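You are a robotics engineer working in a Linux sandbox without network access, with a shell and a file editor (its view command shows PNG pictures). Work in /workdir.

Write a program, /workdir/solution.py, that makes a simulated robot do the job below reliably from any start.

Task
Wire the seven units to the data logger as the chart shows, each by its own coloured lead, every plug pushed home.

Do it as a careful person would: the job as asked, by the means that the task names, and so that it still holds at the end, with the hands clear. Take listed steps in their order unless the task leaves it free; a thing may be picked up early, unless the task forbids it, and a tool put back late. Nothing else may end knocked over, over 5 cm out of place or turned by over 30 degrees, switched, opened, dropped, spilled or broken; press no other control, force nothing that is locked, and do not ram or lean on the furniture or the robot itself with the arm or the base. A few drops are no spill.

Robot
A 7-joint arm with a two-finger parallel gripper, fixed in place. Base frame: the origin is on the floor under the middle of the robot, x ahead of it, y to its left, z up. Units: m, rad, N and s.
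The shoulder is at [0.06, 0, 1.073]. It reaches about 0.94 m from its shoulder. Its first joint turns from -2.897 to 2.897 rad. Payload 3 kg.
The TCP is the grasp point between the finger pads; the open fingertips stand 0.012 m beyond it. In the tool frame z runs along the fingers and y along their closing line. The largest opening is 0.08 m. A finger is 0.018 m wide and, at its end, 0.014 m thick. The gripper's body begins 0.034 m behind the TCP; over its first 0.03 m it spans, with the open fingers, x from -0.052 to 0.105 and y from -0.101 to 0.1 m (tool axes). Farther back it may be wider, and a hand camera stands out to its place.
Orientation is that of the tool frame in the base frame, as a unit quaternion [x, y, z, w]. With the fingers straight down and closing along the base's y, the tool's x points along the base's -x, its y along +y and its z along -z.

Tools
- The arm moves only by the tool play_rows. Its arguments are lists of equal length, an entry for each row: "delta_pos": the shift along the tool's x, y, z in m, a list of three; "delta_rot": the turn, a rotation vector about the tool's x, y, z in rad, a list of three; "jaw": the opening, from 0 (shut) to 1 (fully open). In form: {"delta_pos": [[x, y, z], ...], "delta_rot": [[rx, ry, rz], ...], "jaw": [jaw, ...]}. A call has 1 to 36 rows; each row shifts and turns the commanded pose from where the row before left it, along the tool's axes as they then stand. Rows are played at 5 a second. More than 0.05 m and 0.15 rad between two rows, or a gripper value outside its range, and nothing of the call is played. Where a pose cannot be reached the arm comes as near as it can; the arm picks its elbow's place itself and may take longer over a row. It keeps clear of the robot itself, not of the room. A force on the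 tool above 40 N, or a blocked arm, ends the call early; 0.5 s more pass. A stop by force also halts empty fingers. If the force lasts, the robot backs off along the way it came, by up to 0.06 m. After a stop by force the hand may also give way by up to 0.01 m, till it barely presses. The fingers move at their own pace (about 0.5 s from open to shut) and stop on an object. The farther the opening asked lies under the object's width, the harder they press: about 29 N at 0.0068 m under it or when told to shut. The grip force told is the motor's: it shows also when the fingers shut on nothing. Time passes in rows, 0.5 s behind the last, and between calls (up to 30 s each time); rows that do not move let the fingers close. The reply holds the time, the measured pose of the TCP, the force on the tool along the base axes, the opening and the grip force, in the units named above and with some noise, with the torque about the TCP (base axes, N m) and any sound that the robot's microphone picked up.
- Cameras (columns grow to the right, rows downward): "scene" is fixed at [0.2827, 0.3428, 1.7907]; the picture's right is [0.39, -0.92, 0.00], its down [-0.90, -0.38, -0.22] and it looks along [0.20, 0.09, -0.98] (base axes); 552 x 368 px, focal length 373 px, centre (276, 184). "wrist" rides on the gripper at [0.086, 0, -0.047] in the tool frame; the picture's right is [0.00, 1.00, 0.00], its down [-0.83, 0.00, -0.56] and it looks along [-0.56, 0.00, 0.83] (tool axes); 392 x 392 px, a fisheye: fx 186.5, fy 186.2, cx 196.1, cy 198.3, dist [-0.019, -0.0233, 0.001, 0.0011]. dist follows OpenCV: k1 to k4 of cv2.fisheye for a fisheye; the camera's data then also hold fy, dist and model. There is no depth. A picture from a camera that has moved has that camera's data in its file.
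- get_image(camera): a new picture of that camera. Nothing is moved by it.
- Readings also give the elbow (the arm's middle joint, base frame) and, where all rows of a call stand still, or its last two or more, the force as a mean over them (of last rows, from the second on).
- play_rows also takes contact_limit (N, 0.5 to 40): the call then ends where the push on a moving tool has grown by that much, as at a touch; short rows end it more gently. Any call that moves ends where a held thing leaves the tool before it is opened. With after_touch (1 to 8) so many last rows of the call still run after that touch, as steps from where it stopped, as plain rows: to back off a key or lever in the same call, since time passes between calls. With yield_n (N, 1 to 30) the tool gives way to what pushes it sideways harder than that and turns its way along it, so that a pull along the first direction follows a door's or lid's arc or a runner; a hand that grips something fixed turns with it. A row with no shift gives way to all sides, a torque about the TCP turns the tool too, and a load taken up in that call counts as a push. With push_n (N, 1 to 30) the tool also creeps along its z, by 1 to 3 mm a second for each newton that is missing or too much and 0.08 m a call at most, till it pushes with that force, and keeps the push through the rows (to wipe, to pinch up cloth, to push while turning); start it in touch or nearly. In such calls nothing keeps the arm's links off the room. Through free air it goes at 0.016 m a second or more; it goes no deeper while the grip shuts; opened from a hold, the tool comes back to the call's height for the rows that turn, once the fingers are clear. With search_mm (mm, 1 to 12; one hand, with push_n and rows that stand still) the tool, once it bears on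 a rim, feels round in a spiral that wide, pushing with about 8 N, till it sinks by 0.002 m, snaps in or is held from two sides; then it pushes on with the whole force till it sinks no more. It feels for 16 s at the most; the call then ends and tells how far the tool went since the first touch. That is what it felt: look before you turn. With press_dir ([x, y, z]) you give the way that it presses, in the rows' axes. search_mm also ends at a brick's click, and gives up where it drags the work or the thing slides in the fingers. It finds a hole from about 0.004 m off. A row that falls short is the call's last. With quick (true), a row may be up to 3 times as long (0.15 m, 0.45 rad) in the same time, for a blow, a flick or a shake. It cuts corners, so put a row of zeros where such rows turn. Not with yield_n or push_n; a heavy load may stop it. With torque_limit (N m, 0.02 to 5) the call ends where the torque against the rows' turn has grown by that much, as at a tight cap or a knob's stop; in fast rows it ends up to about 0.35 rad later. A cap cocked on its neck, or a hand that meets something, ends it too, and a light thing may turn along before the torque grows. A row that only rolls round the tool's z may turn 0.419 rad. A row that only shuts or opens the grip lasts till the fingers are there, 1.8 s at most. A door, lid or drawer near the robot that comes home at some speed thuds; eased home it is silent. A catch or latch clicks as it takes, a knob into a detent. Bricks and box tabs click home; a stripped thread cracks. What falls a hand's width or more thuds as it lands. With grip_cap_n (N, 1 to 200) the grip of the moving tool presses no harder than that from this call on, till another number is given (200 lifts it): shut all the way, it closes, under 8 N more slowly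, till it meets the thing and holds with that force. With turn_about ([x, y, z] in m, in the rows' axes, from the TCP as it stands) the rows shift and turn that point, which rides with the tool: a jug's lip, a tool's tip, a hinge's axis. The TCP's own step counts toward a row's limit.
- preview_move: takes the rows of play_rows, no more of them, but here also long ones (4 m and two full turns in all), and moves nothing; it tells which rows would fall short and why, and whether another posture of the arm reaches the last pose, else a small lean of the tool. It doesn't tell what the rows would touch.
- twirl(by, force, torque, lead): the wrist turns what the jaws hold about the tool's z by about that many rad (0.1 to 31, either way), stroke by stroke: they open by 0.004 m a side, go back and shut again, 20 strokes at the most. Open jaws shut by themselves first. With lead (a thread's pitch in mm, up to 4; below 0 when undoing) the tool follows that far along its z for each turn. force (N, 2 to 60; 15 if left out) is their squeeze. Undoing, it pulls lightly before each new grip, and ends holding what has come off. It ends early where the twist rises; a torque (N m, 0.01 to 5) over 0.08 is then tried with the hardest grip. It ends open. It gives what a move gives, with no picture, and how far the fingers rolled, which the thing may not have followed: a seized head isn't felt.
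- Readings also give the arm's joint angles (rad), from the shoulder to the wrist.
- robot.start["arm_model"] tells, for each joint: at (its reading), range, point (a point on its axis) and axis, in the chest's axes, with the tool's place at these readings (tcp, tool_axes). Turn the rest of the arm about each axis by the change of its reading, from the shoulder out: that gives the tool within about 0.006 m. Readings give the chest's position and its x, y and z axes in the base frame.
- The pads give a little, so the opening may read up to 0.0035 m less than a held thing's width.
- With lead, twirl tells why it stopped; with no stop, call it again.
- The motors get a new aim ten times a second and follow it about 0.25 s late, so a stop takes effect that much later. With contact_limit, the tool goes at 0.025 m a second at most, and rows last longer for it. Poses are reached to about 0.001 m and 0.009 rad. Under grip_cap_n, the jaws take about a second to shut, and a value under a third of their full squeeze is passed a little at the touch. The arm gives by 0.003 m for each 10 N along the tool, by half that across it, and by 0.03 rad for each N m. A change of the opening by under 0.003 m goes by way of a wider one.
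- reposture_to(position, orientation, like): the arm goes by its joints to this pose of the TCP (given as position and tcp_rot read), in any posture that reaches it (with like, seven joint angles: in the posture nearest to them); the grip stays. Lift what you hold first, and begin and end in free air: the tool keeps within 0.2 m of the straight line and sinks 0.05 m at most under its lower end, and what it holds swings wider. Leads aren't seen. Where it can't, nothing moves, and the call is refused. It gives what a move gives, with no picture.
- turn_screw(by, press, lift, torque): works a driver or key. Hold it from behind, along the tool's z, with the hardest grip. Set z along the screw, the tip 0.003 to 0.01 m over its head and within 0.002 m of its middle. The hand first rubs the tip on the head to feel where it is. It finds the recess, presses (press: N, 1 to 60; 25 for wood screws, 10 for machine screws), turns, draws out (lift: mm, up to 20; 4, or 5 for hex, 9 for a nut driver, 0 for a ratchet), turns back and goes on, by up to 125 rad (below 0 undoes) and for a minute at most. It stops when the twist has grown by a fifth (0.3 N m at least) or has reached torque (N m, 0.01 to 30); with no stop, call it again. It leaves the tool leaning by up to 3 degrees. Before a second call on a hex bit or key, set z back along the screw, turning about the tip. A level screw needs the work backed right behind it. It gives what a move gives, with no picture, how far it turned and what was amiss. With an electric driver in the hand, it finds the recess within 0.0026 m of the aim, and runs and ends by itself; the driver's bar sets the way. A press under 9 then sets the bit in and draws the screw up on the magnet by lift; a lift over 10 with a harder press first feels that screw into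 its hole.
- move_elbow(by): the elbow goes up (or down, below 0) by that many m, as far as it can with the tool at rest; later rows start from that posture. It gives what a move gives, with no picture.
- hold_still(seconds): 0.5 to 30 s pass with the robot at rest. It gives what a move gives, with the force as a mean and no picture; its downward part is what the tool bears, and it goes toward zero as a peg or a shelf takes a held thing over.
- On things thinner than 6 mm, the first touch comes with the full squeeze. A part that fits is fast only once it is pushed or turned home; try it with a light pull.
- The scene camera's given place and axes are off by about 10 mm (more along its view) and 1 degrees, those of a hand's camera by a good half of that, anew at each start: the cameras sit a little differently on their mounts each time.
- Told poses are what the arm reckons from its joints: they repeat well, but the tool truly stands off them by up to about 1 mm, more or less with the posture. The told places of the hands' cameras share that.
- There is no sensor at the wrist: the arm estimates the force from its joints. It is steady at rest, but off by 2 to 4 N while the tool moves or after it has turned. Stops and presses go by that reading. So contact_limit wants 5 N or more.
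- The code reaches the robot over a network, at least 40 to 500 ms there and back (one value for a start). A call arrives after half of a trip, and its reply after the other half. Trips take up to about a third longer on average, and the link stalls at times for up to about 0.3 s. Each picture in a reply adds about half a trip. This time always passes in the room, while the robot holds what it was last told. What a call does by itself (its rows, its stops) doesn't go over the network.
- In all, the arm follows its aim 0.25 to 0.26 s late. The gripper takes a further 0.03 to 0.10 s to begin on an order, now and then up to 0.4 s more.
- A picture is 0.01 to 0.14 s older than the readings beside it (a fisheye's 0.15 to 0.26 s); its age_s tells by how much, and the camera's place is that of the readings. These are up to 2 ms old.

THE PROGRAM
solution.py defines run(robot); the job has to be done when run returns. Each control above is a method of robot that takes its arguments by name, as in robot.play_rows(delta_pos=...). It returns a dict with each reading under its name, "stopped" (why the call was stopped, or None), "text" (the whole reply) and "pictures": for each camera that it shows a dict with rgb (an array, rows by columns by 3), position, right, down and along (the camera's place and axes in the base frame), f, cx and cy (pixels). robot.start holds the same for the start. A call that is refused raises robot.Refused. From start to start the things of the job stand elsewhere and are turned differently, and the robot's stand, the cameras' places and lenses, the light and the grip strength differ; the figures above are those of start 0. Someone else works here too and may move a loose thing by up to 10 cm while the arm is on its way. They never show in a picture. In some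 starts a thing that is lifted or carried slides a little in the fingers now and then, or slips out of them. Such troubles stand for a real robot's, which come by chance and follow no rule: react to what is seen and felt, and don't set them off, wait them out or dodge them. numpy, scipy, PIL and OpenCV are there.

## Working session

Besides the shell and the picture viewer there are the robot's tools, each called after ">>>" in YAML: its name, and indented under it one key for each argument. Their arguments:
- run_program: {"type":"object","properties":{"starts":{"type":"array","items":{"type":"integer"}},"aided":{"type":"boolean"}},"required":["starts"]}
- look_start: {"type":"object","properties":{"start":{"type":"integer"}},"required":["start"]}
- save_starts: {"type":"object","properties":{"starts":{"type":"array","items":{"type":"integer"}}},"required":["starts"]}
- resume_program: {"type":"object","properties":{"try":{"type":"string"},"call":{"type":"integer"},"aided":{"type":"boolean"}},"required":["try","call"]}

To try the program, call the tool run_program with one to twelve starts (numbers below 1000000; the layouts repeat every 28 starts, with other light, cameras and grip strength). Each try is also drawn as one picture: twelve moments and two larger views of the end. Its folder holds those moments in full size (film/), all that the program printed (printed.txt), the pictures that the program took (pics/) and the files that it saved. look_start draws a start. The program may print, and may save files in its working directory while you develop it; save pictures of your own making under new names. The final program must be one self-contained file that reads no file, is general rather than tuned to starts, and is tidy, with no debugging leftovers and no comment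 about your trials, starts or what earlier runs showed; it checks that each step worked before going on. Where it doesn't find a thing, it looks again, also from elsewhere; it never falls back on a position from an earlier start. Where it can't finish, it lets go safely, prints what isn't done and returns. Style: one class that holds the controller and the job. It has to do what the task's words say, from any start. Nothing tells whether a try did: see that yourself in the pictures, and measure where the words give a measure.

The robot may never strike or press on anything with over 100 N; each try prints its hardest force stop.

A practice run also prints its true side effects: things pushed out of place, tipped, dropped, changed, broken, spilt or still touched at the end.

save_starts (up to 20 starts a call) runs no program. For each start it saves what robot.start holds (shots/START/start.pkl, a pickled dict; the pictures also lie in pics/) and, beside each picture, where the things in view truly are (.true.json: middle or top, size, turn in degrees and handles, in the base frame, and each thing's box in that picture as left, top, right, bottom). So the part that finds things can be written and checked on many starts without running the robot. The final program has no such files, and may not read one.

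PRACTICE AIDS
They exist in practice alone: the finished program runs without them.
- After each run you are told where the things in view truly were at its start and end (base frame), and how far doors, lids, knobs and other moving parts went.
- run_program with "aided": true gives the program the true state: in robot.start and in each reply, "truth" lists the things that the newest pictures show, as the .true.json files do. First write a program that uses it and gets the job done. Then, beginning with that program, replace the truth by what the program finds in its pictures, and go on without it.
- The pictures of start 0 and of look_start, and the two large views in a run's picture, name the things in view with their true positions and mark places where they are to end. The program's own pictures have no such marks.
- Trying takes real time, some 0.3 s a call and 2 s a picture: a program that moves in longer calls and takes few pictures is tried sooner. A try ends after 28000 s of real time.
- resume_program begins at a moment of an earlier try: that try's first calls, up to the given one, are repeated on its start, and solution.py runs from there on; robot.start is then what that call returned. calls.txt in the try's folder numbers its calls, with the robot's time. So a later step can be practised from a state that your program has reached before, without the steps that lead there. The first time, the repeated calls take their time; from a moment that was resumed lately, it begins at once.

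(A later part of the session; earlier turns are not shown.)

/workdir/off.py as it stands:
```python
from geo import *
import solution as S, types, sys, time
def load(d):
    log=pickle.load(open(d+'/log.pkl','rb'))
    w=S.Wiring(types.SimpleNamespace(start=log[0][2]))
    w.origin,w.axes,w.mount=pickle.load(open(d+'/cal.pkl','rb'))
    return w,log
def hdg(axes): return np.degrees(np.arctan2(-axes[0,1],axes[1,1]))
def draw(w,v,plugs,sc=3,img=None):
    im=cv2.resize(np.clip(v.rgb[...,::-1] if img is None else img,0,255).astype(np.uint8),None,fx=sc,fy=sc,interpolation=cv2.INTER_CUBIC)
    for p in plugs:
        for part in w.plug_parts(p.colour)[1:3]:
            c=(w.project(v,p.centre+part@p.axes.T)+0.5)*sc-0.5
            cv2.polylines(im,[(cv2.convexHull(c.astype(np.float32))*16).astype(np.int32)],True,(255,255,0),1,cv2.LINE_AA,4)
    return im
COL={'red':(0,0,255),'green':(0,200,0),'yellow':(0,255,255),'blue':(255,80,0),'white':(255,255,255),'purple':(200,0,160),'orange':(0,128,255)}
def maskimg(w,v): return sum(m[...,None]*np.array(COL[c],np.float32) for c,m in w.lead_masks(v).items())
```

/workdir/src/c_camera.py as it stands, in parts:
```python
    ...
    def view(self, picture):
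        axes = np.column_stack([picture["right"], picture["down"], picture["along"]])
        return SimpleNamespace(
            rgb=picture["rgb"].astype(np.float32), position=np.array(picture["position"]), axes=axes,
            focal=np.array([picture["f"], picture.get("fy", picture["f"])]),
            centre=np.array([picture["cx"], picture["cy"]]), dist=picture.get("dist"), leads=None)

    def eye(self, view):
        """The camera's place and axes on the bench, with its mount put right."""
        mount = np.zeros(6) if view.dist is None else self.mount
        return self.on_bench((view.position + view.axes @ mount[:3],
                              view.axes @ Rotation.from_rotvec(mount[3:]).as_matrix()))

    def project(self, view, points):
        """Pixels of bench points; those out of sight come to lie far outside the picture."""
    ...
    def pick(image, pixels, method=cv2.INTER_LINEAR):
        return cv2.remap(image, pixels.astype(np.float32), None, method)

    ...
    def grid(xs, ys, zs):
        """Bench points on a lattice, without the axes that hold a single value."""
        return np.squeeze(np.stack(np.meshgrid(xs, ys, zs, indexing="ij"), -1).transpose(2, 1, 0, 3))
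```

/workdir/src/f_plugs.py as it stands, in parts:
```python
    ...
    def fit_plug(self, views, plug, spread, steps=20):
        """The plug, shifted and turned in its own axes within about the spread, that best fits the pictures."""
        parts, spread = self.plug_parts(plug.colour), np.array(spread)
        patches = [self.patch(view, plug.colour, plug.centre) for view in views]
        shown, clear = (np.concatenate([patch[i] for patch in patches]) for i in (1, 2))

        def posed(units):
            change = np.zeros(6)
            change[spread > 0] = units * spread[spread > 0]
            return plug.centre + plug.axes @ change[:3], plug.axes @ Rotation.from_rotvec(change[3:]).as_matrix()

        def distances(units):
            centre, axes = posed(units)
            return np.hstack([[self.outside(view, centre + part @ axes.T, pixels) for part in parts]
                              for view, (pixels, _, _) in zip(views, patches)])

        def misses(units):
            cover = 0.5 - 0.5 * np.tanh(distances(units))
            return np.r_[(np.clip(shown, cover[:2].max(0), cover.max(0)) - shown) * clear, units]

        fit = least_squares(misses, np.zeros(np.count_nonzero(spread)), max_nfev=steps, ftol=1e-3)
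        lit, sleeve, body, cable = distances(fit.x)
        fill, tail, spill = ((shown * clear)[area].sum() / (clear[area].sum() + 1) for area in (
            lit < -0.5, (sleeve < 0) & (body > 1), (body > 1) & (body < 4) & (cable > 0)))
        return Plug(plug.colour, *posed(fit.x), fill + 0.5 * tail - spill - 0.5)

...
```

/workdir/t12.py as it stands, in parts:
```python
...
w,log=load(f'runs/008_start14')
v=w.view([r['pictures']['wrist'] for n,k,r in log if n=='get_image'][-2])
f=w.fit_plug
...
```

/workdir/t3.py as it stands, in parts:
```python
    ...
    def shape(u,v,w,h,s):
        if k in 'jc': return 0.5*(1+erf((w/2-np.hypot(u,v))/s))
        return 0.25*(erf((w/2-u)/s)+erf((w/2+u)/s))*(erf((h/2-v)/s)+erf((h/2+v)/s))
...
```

>>> run_program:
  starts: [0,17]
  aided: true

```text
start 0: the program ran to its end; ended at 671 s after 458 calls; force stops 1, the hardest at 40 N; side effects: none; picture: runs/009_start0/film.png
truly, at the start (base frame, m): red lead middle [0.348, 0.452, 0.745]; red plug middle [0.413, 0.588, 0.746], turned -30.0 degrees; red plug middle [0.423, 0.54, 0.747], turned -16.0 degrees; green lead middle [0.187, 0.62, 0.743]; green plug middle [0.3, 0.693, 0.746], turned -67.0 degrees; green plug middle [0.319, 0.649, 0.746], turned -67.0 degrees; yellow lead middle [0.458, 0.371, 0.744]; yellow plug middle [0.575, 0.45, 0.746], turned -62.0 degrees; yellow plug middle [0.584, 0.412, 0.746], turned -60.0 degrees; blue lead middle [0.353, 0.392, 0.744]; blue plug middle [0.435, 0.477, 0.747], turned -66.0 degrees; blue plug middle [0.478, 0.471, 0.747], turned -49.0 degrees; white lead middle [0.674, 0.16, 0.743]; white plug middle [0.757, 0.267, 0.746], turned -28.0 degrees; white plug middle [0.715, 0.289, 0.746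], turned -28.0 degrees; purple lead middle [0.509, 0.35, 0.744]
truly, at the end (base frame, m): red lead middle [0.385, 0.491, 0.746]; red plug middle [0.411, 0.609, 0.746], turned -25.0 degrees; red plug middle [0.405, 0.632, 0.747], turned -17.0 degrees; green lead middle [0.402, 0.511, 0.762]; green plug middle [0.407, 0.675, 0.781], turned -45.0 degrees; green plug middle [0.565, 0.517, 0.78], turned -45.0 degrees; yellow lead middle [0.618, 0.185, 0.746]; yellow plug middle [0.539, 0.301, 0.746], turned 40.0 degrees; yellow plug middle [0.558, 0.3, 0.747], turned 33.0 degrees; blue lead middle [0.475, 0.428, 0.76]; blue plug middle [0.514, 0.571, 0.78], turned -45.0 degrees; blue plug middle [0.62, 0.465, 0.781], turned -45.0 degrees; white lead middle [0.615, 0.28, 0.755]; white plug middle [0.728, 0.305, 0.755], turned -115.0 degrees; white plug middle [0.699, 0.383, 0.78], turned -45.0 degrees; purple lead middle [0.667, 0.246, 0.761]
=355 yellow->BUMPER at [141.2, -212.4] -113 m0.72 grip (20.7, -113, True)
   PULL [229] yellow
something lies in the way of the fingers at the yellow cable
[237] t=369 yellow->BUMPER at [141.2, -212.1] -113 m0.74 grip (21.6, -113, True)
   PULL [238] yellow
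something lies in the way of the fingers at the yellow cable
[246] t=384 yellow->BUMPER at [141.1, -212.3] -113 m0.71 grip (20.9, -113, True)
   PULL [247] yellow
something lies in the way of the fingers at the yellow cable
[255] t=400 yellow->BUMPER at [141.5, -212.4] -113 m0.73 grip (21.9, -113, True)
   PULL [256] yellow
something lies in the way of the fingers at the yellow cable
[264] t=415 yellow->BUMPER at [141.1, -212.4] -112 m0.72 grip (19.7, -112, True)
   PULL [265] yellow
something lies in the way of the fingers at the yellow cable
[273] t=430 yellow->BUMPER at [141.6, -212.3] -113 m0.72 grip (21.7, -113, True)
   PULL [274] yellow
something lies in the way of the fingers at the yellow cable
[282] t=445 blue->port 3 at [-143.4, -110.1] -4 m0.98 grip (0.8, -21, False)
     hand [-0.8, 0.1, -0.6] pitch 3.2 m0.90 mouth [-0.2, 0.0, 0.2] w 0.0152
     entry [0.0, -11.4, 1.4]  [-0.6, 0.4, 2.3]
   [295] t=469.0 stop: stopped in row 2: it sank and bears again, or is held from two sides; the comman [2.0, -1.0, 0.4]
     search [-0.9, -0.7, 1.2] snap [2.1, 0.7, 0.4]
[301] t=474 blue->CAMERA at [-186.6, -121.3] 3 m0.97 grip (1.5, 3, True)
     hand [-0.1, 0.1, 0.4] pitch 5.8 m0.93 mouth [-0.4, 0.0, 0.0] w 0.0152
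     entry [0.4, -3.9, -0.1]  [-2.5, 0.5, 2.2]
     press [-0.1, 0.8, -0.0] snap [-0.2, -3.5, -0.2]
[320] t=502 red->port 2 at [-249.9, -39.7] 33 m0.96 grip (5.5, 7, False)
   PULL [321] red
no free red plug was seen
no free red plug was seen
no free red plug was seen
no free red plug was seen
no free red plug was seen
no free red plug was seen
no free red plug was seen
[412] t=607 green->port 1 at [-380.8, -95.0] -23 m0.98 grip (0.0, -23, False)
     hand [0.2, -0.2, 0.3] pitch 1.2 m0.92 mouth [-1.0, 0.0, -0.2] w 0.0171
     entry [0.4, -3.8, 0.7]  [1.8, -0.1, -1.2]
     press [0.3, 1.1, 0.6] snap [-0.5, -3.6, 1.9]
[432] t=637 green->FORCE at [-419.6, -73.6] 52 m0.97 grip (1.2, 26, False)
     hand [-0.8, -0.2, -0.0] pitch 8.2 m0.93 mouth [-0.6, 0.0, 0.1] w 0.0171
     entry [-0.2, -7.6, 1.5]  [0.5, -0.5, 0.9]
   [445] t=658.6 stop: stopped in row 2: it sank and bears again, or is held from two sides; the comman [-2.8, -2.2, -2.0]
     search [-0.6, 1.0, 1.6] snap [-0.4, -3.5, -2.0]
filled 10

start 17: the program ran to its end; ended at 689 s after 516 calls; force stops 0; side effects: none; picture: runs/009_start17/film.png
truly, at the start (base frame, m): red lead middle [0.347, 0.439, 0.743]; red plug middle [0.416, 0.558, 0.746], turned -40.0 degrees; red plug middle [0.453, 0.527, 0.746], turned -40.0 degrees; green lead middle [0.216, 0.583, 0.743]; green plug middle [0.319, 0.67, 0.746], turned -60.0 degrees; green plug middle [0.343, 0.629, 0.746], turned -60.0 degrees; yellow lead middle [0.491, 0.278, 0.743]; yellow plug middle [0.589, 0.371, 0.746], turned -55.0 degrees; yellow plug middle [0.617, 0.335, 0.746], turned -57.0 degrees; blue lead middle [0.447, 0.318, 0.744]; blue plug middle [0.508, 0.44, 0.747], turned -34.0 degrees; blue plug middle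 [0.548, 0.413, 0.747], turned -41.0 degrees; white lead middle [0.713, 0.125, 0.743]; white plug middle [0.808, 0.221, 0.746], turned -34.0 degrees; white plug middle [0.768, 0.248, 0.746], turned -34.0 degrees; purple lead middle [0.614, 0.173, 0.743]
truly, at the end (base frame, m): red lead middle [0.437, 0.501, 0.759]; red plug middle [0.387, 0.691, 0.779], turned -44.0 degrees; red plug middle [0.625, 0.454, 0.78], turned -46.0 degrees; green lead middle [0.437, 0.476, 0.761]; green plug middle [0.442, 0.64, 0.781], turned -45.0 degrees; green plug middle [0.6, 0.482, 0.78], turned -45.0 degrees; yellow lead middle [0.533, 0.408, 0.766]; yellow plug middle [0.497, 0.589, 0.78], turned -44.0 degrees; yellow plug middle [0.679, 0.4, 0.78], turned -45.0 degrees; blue lead middle [0.511, 0.415, 0.757]; blue plug middle [0.55, 0.536, 0.78], turned -45.0 degrees; blue plug middle [0.656, 0.43, 0.78], turned -45.0 degrees; white lead middle [0.677, 0.215, 0.753]; white plug middle [0.735, 0.348, 0.78], turned -45.0 degrees; white plug middle [0.807, 0.231, 0.747], turned -74.0 degrees; purple lead middle [0.767, 0.105, 0.764]
 -1.4]
     search [-1.6, -6.3, 2.3]  [0.5, 0.2, -1.4]
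     press [-1.4, -5.4, 2.5]  [0.0, -1.0, 1.1]
[348] t=457 blue->port 3 at [-114.4, -47.1] -61 m0.97 grip None
   PULL [349] blue
the fingers did not get the blue cable
[358] t=469 blue->port 3 at [-114.8, -45.7] -59 m0.96 grip None
   PULL [359] blue
the fingers did not get the blue cable
[368] t=482 blue->port 3 at [-115.4, -43.5] -57 m0.96 grip None
   PULL [369] blue
[379] t=497 blue->port 3 at [-101.5, -50.8] -21 m0.97 grip (0.2, -13, False)
     hand [-1.1, 0.4, 0.3] pitch 0.2 m0.90 mouth [-0.3, 0.0, 0.1] w 0.0152
     entry [-0.4, -4.3, -0.1]  [0.2, -0.9, -1.3]
     press [-0.5, 0.7, -0.0] snap [-3.4, -20.2, 3.9]
[398] t=525 blue->CAMERA at [-170.7, -26.9] -28 m0.95 grip (1.6, -3, False)
     hand [-0.7, -0.0, 0.8] pitch -4.7 m0.46 mouth [-0.2, 0.0, 0.1] w 0.0152
     entry [-0.0, -4.0, -0.1]  [-0.3, 1.6, -0.3]
     press [-0.2, 1.1, 0.4] snap [-0.1, -19.1, 3.1]
[417] t=552 red->port 2 at [-250.7, -88.7] 0 m0.96 grip (1.1, 0, False)
     hand [-1.4, 0.0, -0.2] pitch 7.9 m0.85 mouth [-0.6, 0.0, 0.6] w 0.011
     entry [-0.5, -12.8, 1.0]  [0.7, -0.6, 1.0]
   [430] t=575.0 stop: stopped in row 2: it sank and bears again, or is held from two sides; the comman [0.9, 0.5, -0.2]
     search [-0.9, -5.4, 2.5]  [0.3, 1.0, -0.2]
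     press [-0.6, -4.4, 2.7]  [0.2, -2.2, -0.5]
[438] t=583 red->BEACON at [-294.1, -91.1] 39 m0.98 grip (0.0, 39, False)
     hand [-1.3, 0.1, -0.7] pitch 7.2 m0.85 mouth [-0.1, 0.0, -0.6] w 0.011
     entry [-0.5, -13.8, 0.1]  [1.3, -1.1, 2.0]
   [451] t=606.2 stop: stopped in row 2: it sank and bears again, or is held from two sides; the comman [-1.0, -1.3, -0.7]
     search [-0.7, -6.6, 3.6]  [0.2, -1.6, -0.7]
     press [-0.9, -5.2, 3.7]  [0.9, -0.5, 0.2]
[459] t=614 green->port 1 at [-399.9, -93.2] -15 m0.96 grip (12.3, -40, False)
   PULL [460] green
[469] t=628 green->port 1 at [-363.5, -144.1] -16 m0.96 grip (0.0, -16, False)
     hand [-1.1, 0.4, 0.1] pitch -0.3 m0.87 mouth [0.0, 0.0, -0.2] w 0.017
     entry [-0.3, -3.9, -0.1]  [-0.2, -1.1, 0.4]
     press [-0.5, 0.8, -0.2] snap [0.1, -2.0, -0.9]
[489] t=655 green->FORCE at [-439.6, -80.2] 56 m0.97 grip (1.2, 39, False)
     hand [-1.4, 0.6, 0.3] pitch 1.8 m0.91 mouth [1.0, 0.0, -0.6] w 0.017
     entry [-0.9, -6.4, 0.8]  [-1.0, -0.1, 3.0]
   [502] t=677.8 stop: stopped in row 2: it sank and bears again, or is held from two sides; the comman [0.4, -1.1, 0.4]
     search [-1.3, -0.4, 0.7] snap [1.1, -0.5, 0.4]
filled 13
```

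```bash
cd /workdir && cat runs/009_start0/printed.txt | head -70; echo; head -90 runs/009_start17/printed.txt
```

```text
frame [0.6564 0.4471 0.7414] mount [2.4, -5.3, 8.5, -8.7, 5.3, 3.1]
[28] t=39 orange->port 7 at [243.4, -164.1] 17 m0.93 grip (1.7, 17, True)
     hand [-0.1, -0.2, -0.7] pitch 6.7 m0.86 mouth [-0.2, 0.0, 0.1] w 0.0119
     entry [0.0, -4.5, 1.6]  [-1.0, -1.3, 1.8]
     press [0.2, -0.1, 1.5] snap [-1.8, -5.0, 4.9]
[48] t=68 orange->12 V at [291.7, -149.9] -5 m0.97 grip (0.0, -5, False)
     hand [-0.8, -0.4, 0.3] pitch 11.2 m0.81 mouth [-0.1, 0.0, 0.2] w 0.0121
     entry [-2.5, -10.9, 0.5]  [-1.6, 0.2, -0.9]
     search [-1.6, -12.0, 0.5]  [-0.9, 1.3, 1.1]
the orange plug did not find the mouth of 12 V
[78] t=118 orange->12 V at [338.0, -93.3] -34 m0.97 grip (0.0, -34, False)
     hand [-1.1, -0.3, -1.0] pitch 8.0 m0.76 mouth [-0.3, 0.0, -0.1] w 0.0122
     entry [-1.0, -8.9, 2.6]  [0.2, 0.4, 3.3]
     search [-1.1, -4.4, 2.6]  [3.2, -5.4, 3.9]
     press [-1.2, -4.3, 2.7]  [3.5, -7.1, 1.4]
[101] t=159 white->SONAR at [153.6, -17.0] 38 m0.73 grip None
   PULL [102] white
[113] t=176 white->SONAR at [252.6, -80.4] 1 m0.98 grip (0.0, 1, False)
     hand [-0.6, -0.6, -3.1] pitch 17.1 m0.94 mouth [-0.3, 0.0, 0.0] w 0.0171
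     entry [0.2, -4.1, 0.4]  [-0.1, 1.1, -0.7]
     press [0.4, 0.0, 0.2] snap [1.1, -1.1, 2.9]
[132] t=205 white->port 6 at [155.3, -47.5] -8 m0.98 grip (6.2, -16, False)
   PULL [133] white
[143] t=220 white->port 6 at [211.9, -61.4] -12 m0.84 grip (1.5, -4, True)
     hand [-1.0, -0.5, -2.6] pitch 19.8 m0.95 mouth [-0.3, 0.0, -0.1] w 0.017
     entry [-0.1, -3.3, -0.9]  [1.6, -0.5, -0.1]
     press [0.3, 1.1, -0.8] snap [-1.7, -21.1, 0.7]
[162] t=249 purple->TRACKER at [79.1, -114.4] -47 m0.98 grip (1.0, -47, True)
     hand [-0.9, 0.6, -0.4] pitch 1.1 m0.92 mouth [-0.3, 0.0, -0.0] w 0.0151
     entry [-0.7, -5.1, 0.1]  [0.2, -2.6, -0.5]
     press [-0.5, 0.2, -0.0] snap [0.9, -2.3, 0.3]
[181] t=278 purple->port 5 at [49.4, -40.0] -43 m0.96 grip None
   PULL [182] purple
[191] t=295 purple->port 5 at [78.8, -133.2] 16 m0.98 grip (1.6, 16, True)
     hand [-0.3, 0.2, -0.4] pitch 3.2 m0.91 mouth [-0.3, 0.0, 0.1] w 0.0152
     entry [0.1, -2.6, 0.6]  [0.4, 1.3, -0.1]
     press [0.1, 2.1, 0.3] snap [-0.1, -2.3, 4.2]
[210] t=324 yellow->BUMPER at [141.1, -212.0] -113 m0.69 grip (22.1, -122, True)
   PULL [211] yellow
something lies in the way of the fingers at the yellow cable
[219] t=340 yellow->BUMPER at [141.4, -212.1] -113 m0.75 grip (23.6, -121, True)
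   PULL [220] yellow
something lies in the way of the fingers at the yellow cable
[228] t=355 yellow->BUMPER at [141.2, -212.4] -113 m0.72 grip (20.7, -113, True)
   PULL [229] yellow
something lies in the way of the fingers at the yellow cable
[237] t=369 yellow->BUMPER at [141.2, -212.1] -113 m0.74 grip (21.6, -113, True)
   PULL [238] yellow
something lies in the way of the fingers at the yellow cable
[246] t=384 yellow->BUMPER at [141.1, -212.3] -113 m0.71 grip (20.9, -113, True)
   PULL [247] yellow
something lies in the way of the fingers at the yellow cable
[255] t=400 yellow->BUMPER at [141.5, -212.4] -113 m0.73 grip (21.9, -113, True)
   PULL [256] yellow
something lies in the way of the fingers at the yellow cable
[264] t=415 yellow->BUMPER at [141.1, -212.4] -112 m0.72 grip (19.7, -112, True)
   PULL [265] yellow
something lies in the way of the fingers at the yellow cable
[273] t=430 yellow->BUMPER at [141.6, -212.3] -113 m0.72 grip (21.7, -113, True)
   PULL [274] yellow
something lies in the way of the fingers at the yellow cable
[282] t=445 blue->port 3 at [-143.4, -110.1] -4 m0.98 grip (0.8, -21, False)
     hand [-0.8, 0.1, -0.6] pitch 3.2 m0.90 mouth [-0.2, 0.0, 0.2] w 0.0152
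     entry [0.0, -11.4, 1.4]  [-0.6, 0.4, 2.3]
   [295] t=469.0 stop: stopped in row 2: it sank and bears again, or is held from two sides; the comman [2.0, -1.0, 0.4]
     search [-0.9, -0.7, 1.2] snap [2.1, 0.7, 0.4]
[301] t=474 blue->CAMERA at [-186.6, -121.3] 3 m0.97 grip (1.5, 3, True)
     hand [-0.1, 0.1, 0.4] pitch 5.8 m0.93 mouth [-0.4, 0.0, 0.0] w 0.0152
     entry [0.4, -3.9, -0.1]  [-2.5, 0.5, 2.2]
     press [-0.1, 0.8, -0.0] snap [-0.2, -3.5, -0.2]

frame [0.691  0.4125 0.7412] mount [-1.4, -2.6, 4.6, -7.4, 3.3, -7.8]
[29] t=36 orange->port 7 at [267.3, -158.2] -22 m0.93 grip (0.1, -22, False)
     hand [-0.6, -0.1, -0.7] pitch 10.8 m0.87 mouth [-0.1, 0.0, 0.3] w 0.012
     entry [-0.1, -7.7, 1.7]  [-1.3, -1.6, 3.0]
   [42] t=60.2 stop: stopped in row 2: it sank and bears again, or is held from two sides; the comman [0.2, -1.1, -0.5]
     search [0.2, -1.3, 1.8] snap [0.9, -0.6, -0.5]
[49] t=66 orange->12 V at [316.5, -168.7] -22 m0.95 grip (0.0, -22, False)
     hand [-1.3, -0.1, -0.4] pitch 9.1 m0.80 mouth [-0.7, 0.0, -0.6] w 0.0122
     entry [-1.2, -15.0, 1.2]  [0.8, 0.7, 0.1]
     search [-3.1, -14.0, 0.7]  [1.1, 0.7, 0.7]
the orange plug did not find the mouth of 12 V
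[78] t=106 orange->12 V at [333.4, -98.5] -8 m0.96 grip (0.0, -8, False)
     hand [-0.1, 0.0, -0.7] pitch 7.6 m0.81 mouth [-0.0, 0.0, -0.7] w 0.012
     entry [-0.5, -9.8, 1.9]  [-2.8, 0.3, 1.7]
     search [-0.4, -12.1, -1.1]  [0.5, 1.1, 0.1]
the orange plug did not find the mouth of 12 V
[107] t=148 orange->12 V at [340.5, -88.6] -34 m0.96 grip (0.0, -34, False)
     hand [-0.5, 0.5, -2.2] pitch 5.3 m0.84 mouth [-0.4, 0.0, -0.4] w 0.012
     entry [-0.5, -12.1, 0.9]  [-2.0, 0.6, 2.5]
   [124] t=176.3 stop: stopped in row 2: it sank and bears again, or is held from two sides; the comman [-3.0, 1.1, 1.1]
     search [-2.6, -3.0, 1.5] snap [-2.9, -1.3, 1.1]
[131] t=181 white->port 6 at [156.0, -32.5] 16 m0.98 grip (8.5, 7, True)
   PULL [132] white
[142] t=195 white->port 6 at [204.1, -59.6] 27 m0.98 grip (0.1, 19, False)
     hand [-2.2, -0.2, -3.3] pitch -3.4 m0.81 mouth [-0.0, 0.0, -0.0] w 0.017
     entry [0.3, -4.9, 0.5]  [0.6, -0.6, 0.1]
     press [0.5, -0.7, 0.5] snap [-0.3, -2.0, 0.2]
[163] t=222 white->SONAR at [243.9, -69.5] -43 m0.97 grip (0.5, -25, False)
     hand [-2.9, -0.1, -1.7] pitch -6.3 m0.63 mouth [0.0, 0.0, 0.2] w 0.017
     entry [0.1, -5.3, 0.2]  [0.2, 1.2, -1.0]
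     press [0.4, -1.4, 0.0] snap [-0.4, -4.7, 1.3]
[186] t=251 purple->TRACKER at [126.1, -88.0] 5 m0.94 grip (36.4, 14, True)
   PULL [187] purple
[208] t=276 purple->TRACKER at [126.6, -87.6] 8 m0.93 grip (33.5, 17, True)
   PULL [209] purple
the fingers did not get the purple cable
[219] t=289 purple->TRACKER at [126.8, -86.3] 11 m0.89 grip (35.8, 19, True)
   PULL [220] purple
the fingers did not get the purple cable
[230] t=302 purple->TRACKER at [127.3, -85.8] 12 m0.84 grip (33.2, 21, True)
   PULL [231] purple
the fingers did not get the purple cable
[244] t=317 purple->TRACKER at [79.3, -96.5] 7 m0.97 grip (4.9, 7, True)
     hand [-1.2, 0.5, -1.0] pitch -1.6 m0.36 mouth [-0.2, 0.0, -0.0] w 0.0152
     entry [-0.4, -3.7, -1.3]  [1.3, 1.3, 0.7]
     press [-0.2, 1.5, -1.2] snap [-8.0, -17.8, 2.5]
[268] t=348 purple->port 5 at [134.3, -79.7] 19 m0.88 grip (3.2, 19, True)
the fingers did not close flat on the purple plug
[281] t=359 purple->port 5 at [132.8, -74.8] 24 m0.91 grip (2.0, 24, True)
   PULL [282] purple
[296] t=382 purple->port 5 at [142.0, -119.2] 60 m0.85 grip (0.0, 60, False)
the fingers did not close flat on the purple plug
[308] t=397 yellow->BUMPER at [-43.5, -102.5] -10 m0.95 grip (0.0, -10, False)
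     hand [-0.6, -2.8, 7.5] pitch 46.6 m0.47 mouth [-0.0, 0.0, 0.1] w 0.011
     entry [0.6, -4.8, -0.1]  [2.1, -1.1, -2.0]
     press [0.4, 0.2, 0.0] snap [0.3, -2.7, 1.0]
[327] t=425 yellow->port 4 at [-0.2, -108.4] -49 m0.97 grip (0.0, -49, False)
     hand [-2.1, -0.3, 0.2] pitch 6.7 m0.84 mouth [-0.2, 0.0, 0.1] w 0.011
     entry [0.1, -14.8, -0.8]  [0.5, -1.1, 0.9]
   [340] t=448.2 stop: stopped in row 2: it sank and bears again, or is held from two sides; the comman [0.5, -0.2, -1.4]
     search [-1.6, -6.3, 2.3]  [0.5, 0.2, -1.4]
     press [-1.4, -5.4, 2.5]  [0.0, -1.0, 1.1]
[348] t=457 blue->port 3 at [-114.4, -47.1] -61 m0.97 grip None
   PULL [349] blue
the fingers did not get the blue cable
[358] t=469 blue->port 3 at [-114.8, -45.7] -59 m0.96 grip None
   PULL [359] blue
the fingers did not get the blue cable
[368] t=482 blue->port 3 at [-115.4, -43.5] -57 m0.96 grip None
   PULL [369] blue
[379] t=497 blue->port 3 at [-101.5, -50.8] -21 m0.97 grip (0.2, -13, False)
     hand [-1.1, 0.4, 0.3] pitch 0.2 m0.90 mouth [-0.3, 0.0, 0.1] w 0.0152
     entry [-0.4, -4.3, -0.1]  [0.2, -0.9, -1.3]
     press [-0.5, 0.7, -0.0] snap [-3.4, -20.2, 3.9]
[398] t=525 blue->CAMERA at [-170.7, -26.9] -28 m0.95 grip (1.6, -3, False)
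     hand [-0.7, -0.0, 0.8] pitch -4.7 m0.46 mouth [-0.2, 0.0, 0.1] w 0.0152
     entry [-0.0, -4.0, -0.1]  [-0.3, 1.6, -0.3]
     press [-0.2, 1.1, 0.4] snap [-0.1, -19.1, 3.1]
[417] t=552 red->port 2 at [-250.7, -88.7] 0 m0.96 grip (1.1, 0, False)
     hand [-1.4, 0.0, -0.2] pitch 7.9 m0.85 mouth [-0.6, 0.0, 0.6] w 0.011
     entry [-0.5, -12.8, 1.0]  [0.7, -0.6, 1.0]
   [430] t=575.0 stop: stopped in row 2: it sank and bears again, or is held from two sides; the comman [0.9, 0.5, -0.2]
     search [-0.9, -5.4, 2.5]  [0.3, 1.0, -0.2]
     press [-0.6, -4.4, 2.7]  [0.2, -2.2, -0.5]
[438] t=583 red->BEACON at [-294.1, -91.1] 39 m0.98 grip (0.0, 39, False)
     hand [-1.3, 0.1, -0.7] pitch 7.2 m0.85 mouth [-0.1, 0.0, -0.6] w 0.011
     entry [-0.5, -13.8, 0.1]  [1.3, -1.1, 2.0]
   [451] t=606.2 stop: stopped in row 2: it sank and bears again, or is held from two sides; the comman [-1.0, -1.3, -0.7]
     search [-0.7, -6.6, 3.6]  [0.2, -1.6, -0.7]
     press [-0.9, -5.2, 3.7]  [0.9, -0.5, 0.2]
```

View /workdir/runs/009_start17/film.png

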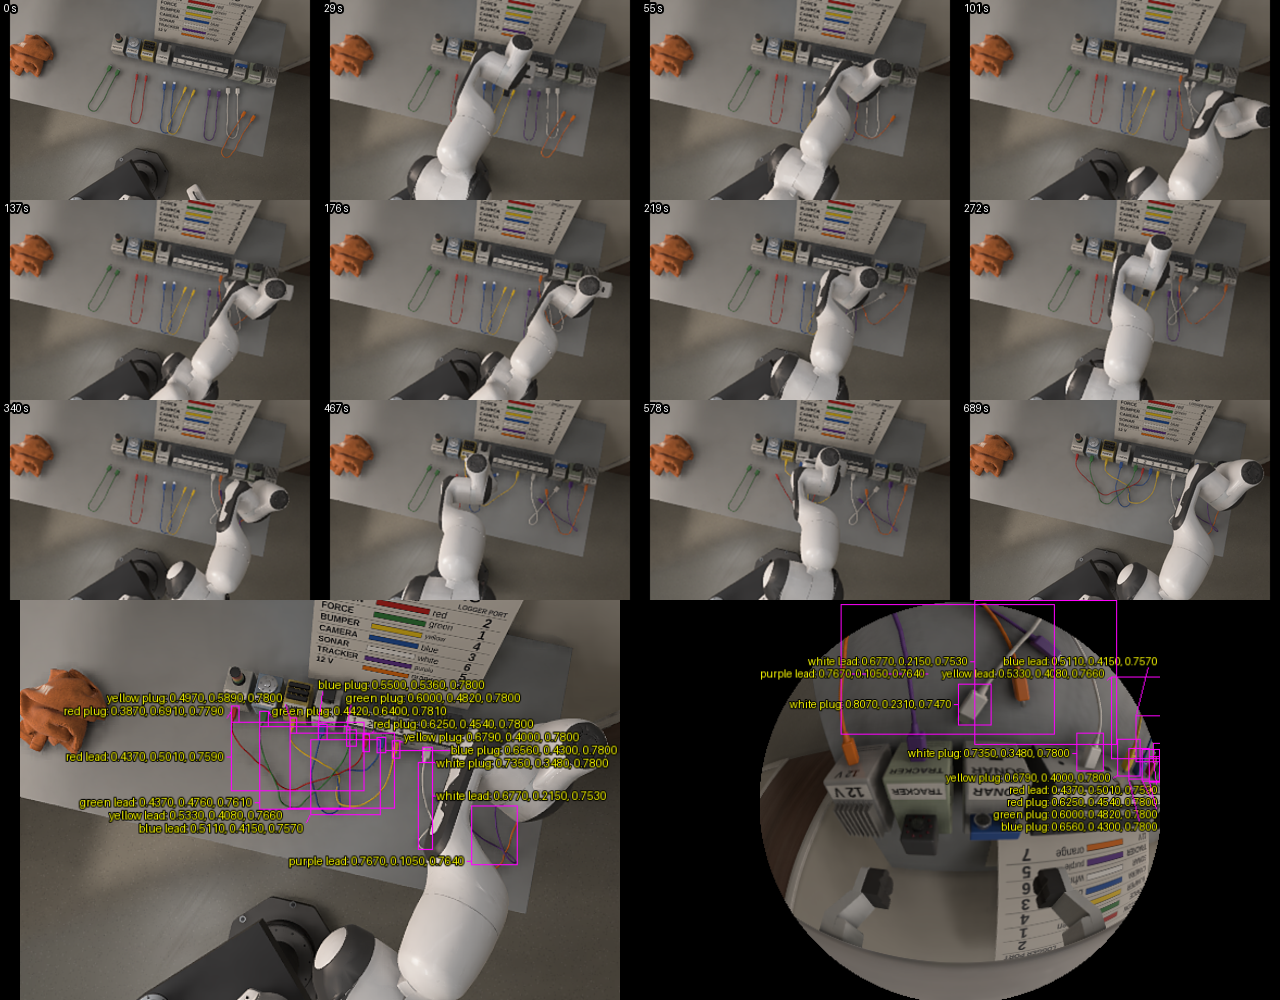

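```bash
cd /workdir && cat > seq.py <<'E'
from off import *
d=sys.argv[1]; a,b=int(sys.argv[2]),int(sys.argv[3]); mode=sys.argv[4] if len(sys.argv)>4 else 'top'
w,log=load(d)
ims=[]
for n,(name,kw,r) in enumerate(log):
    if name!='get_image' or not a<=n<=b or 'wrist' not in r['pictures']: continue
    v=w.view(r['pictures']['wrist']); e=w.eye(v)[0]
    if mode=='top':
        if e[2]<0.17: continue
        g=w.grid(e[0]+np.arange(-0.26,0.26,0.001),np.arange(0.04,-0.33,-0.001),0.005)
        im=w.pick(v.rgb,w.project(v,g))[...,::-1].clip(0,255).astype(np.uint8).copy()
    else: im=cv2.resize(v.rgb[::-1,::-1,::-1][70:].clip(0,255).astype(np.uint8),None,fx=1.3,fy=1.3).copy()
    cv2.putText(im,f'{n} x={e[0]*1000:.0f}',(5,im.shape[0]-8),0,0.6,(0,255,255),2); ims.append(im)
C=4
while len(ims)%C: ims.append(ims[0]*0)
cv2.imwrite('v/a.png',np.vstack([np.hstack(ims[i:i+C]) for i in range(0,len(ims),C)][:5]))
print(len(ims))
E
python3 seq.py runs/009_start17 20 310
```

```text
28
```

View /workdir/v/a.png

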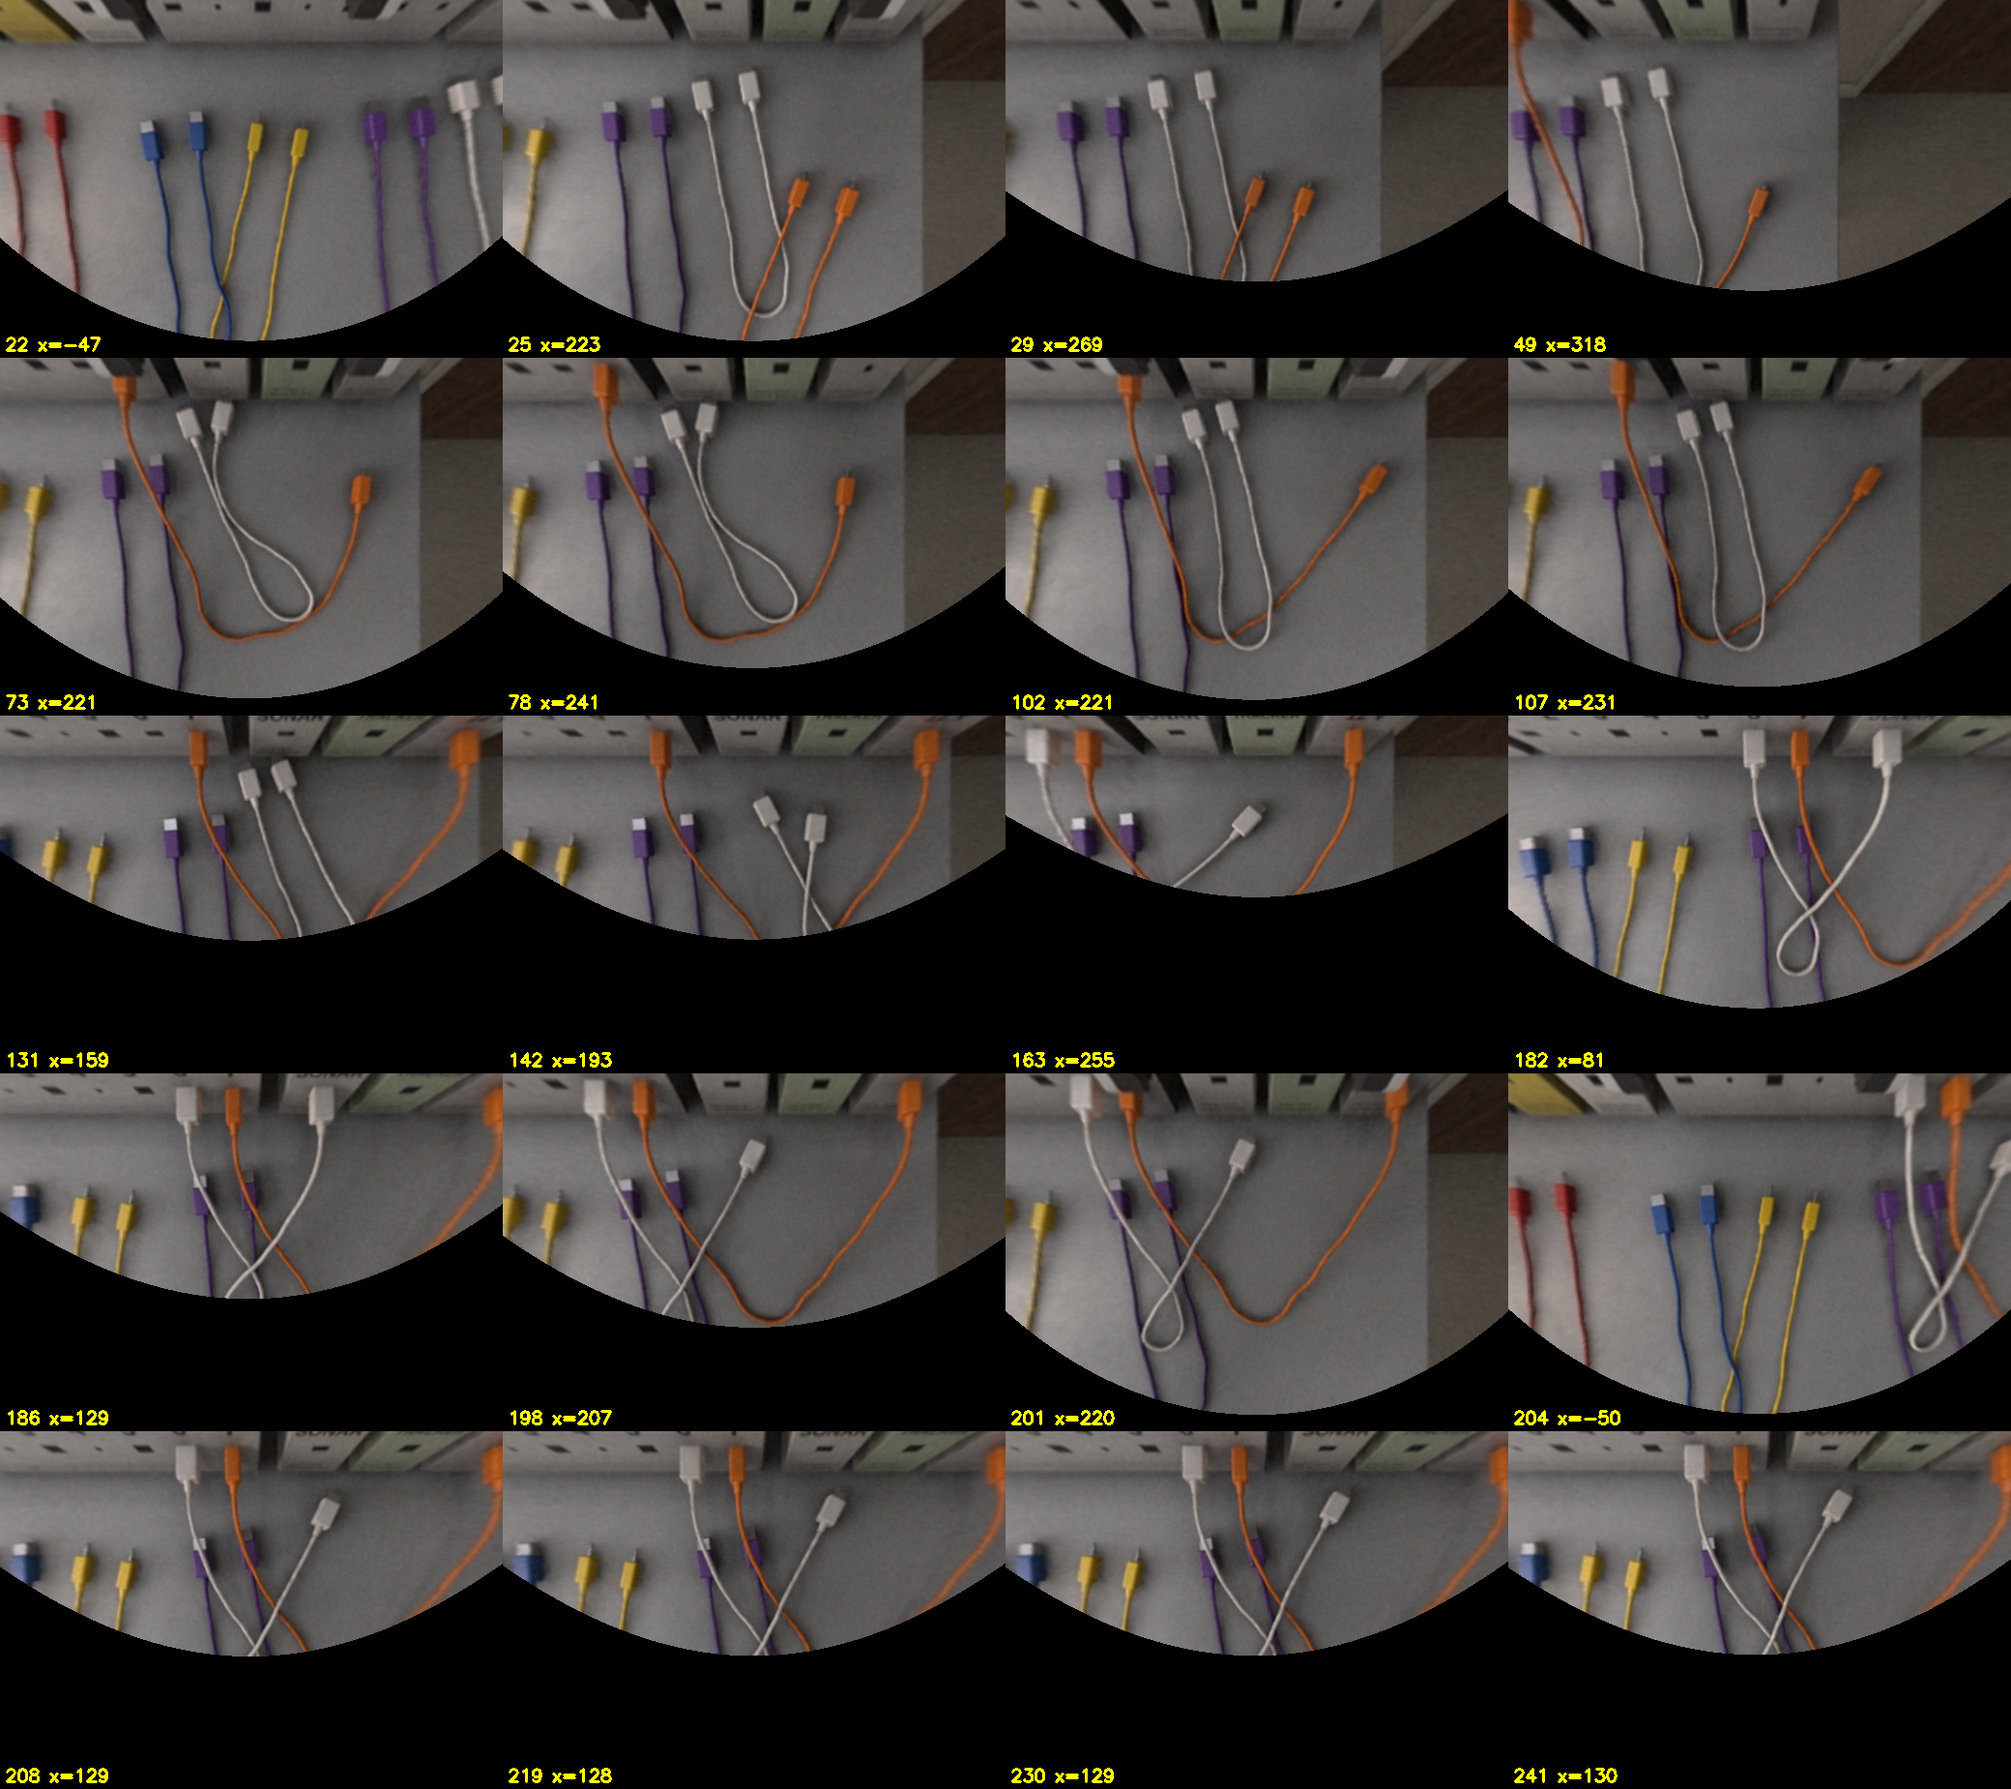

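```bash
cd /workdir && python3 seq.py runs/009_start0 20 345
```

```text
32
```

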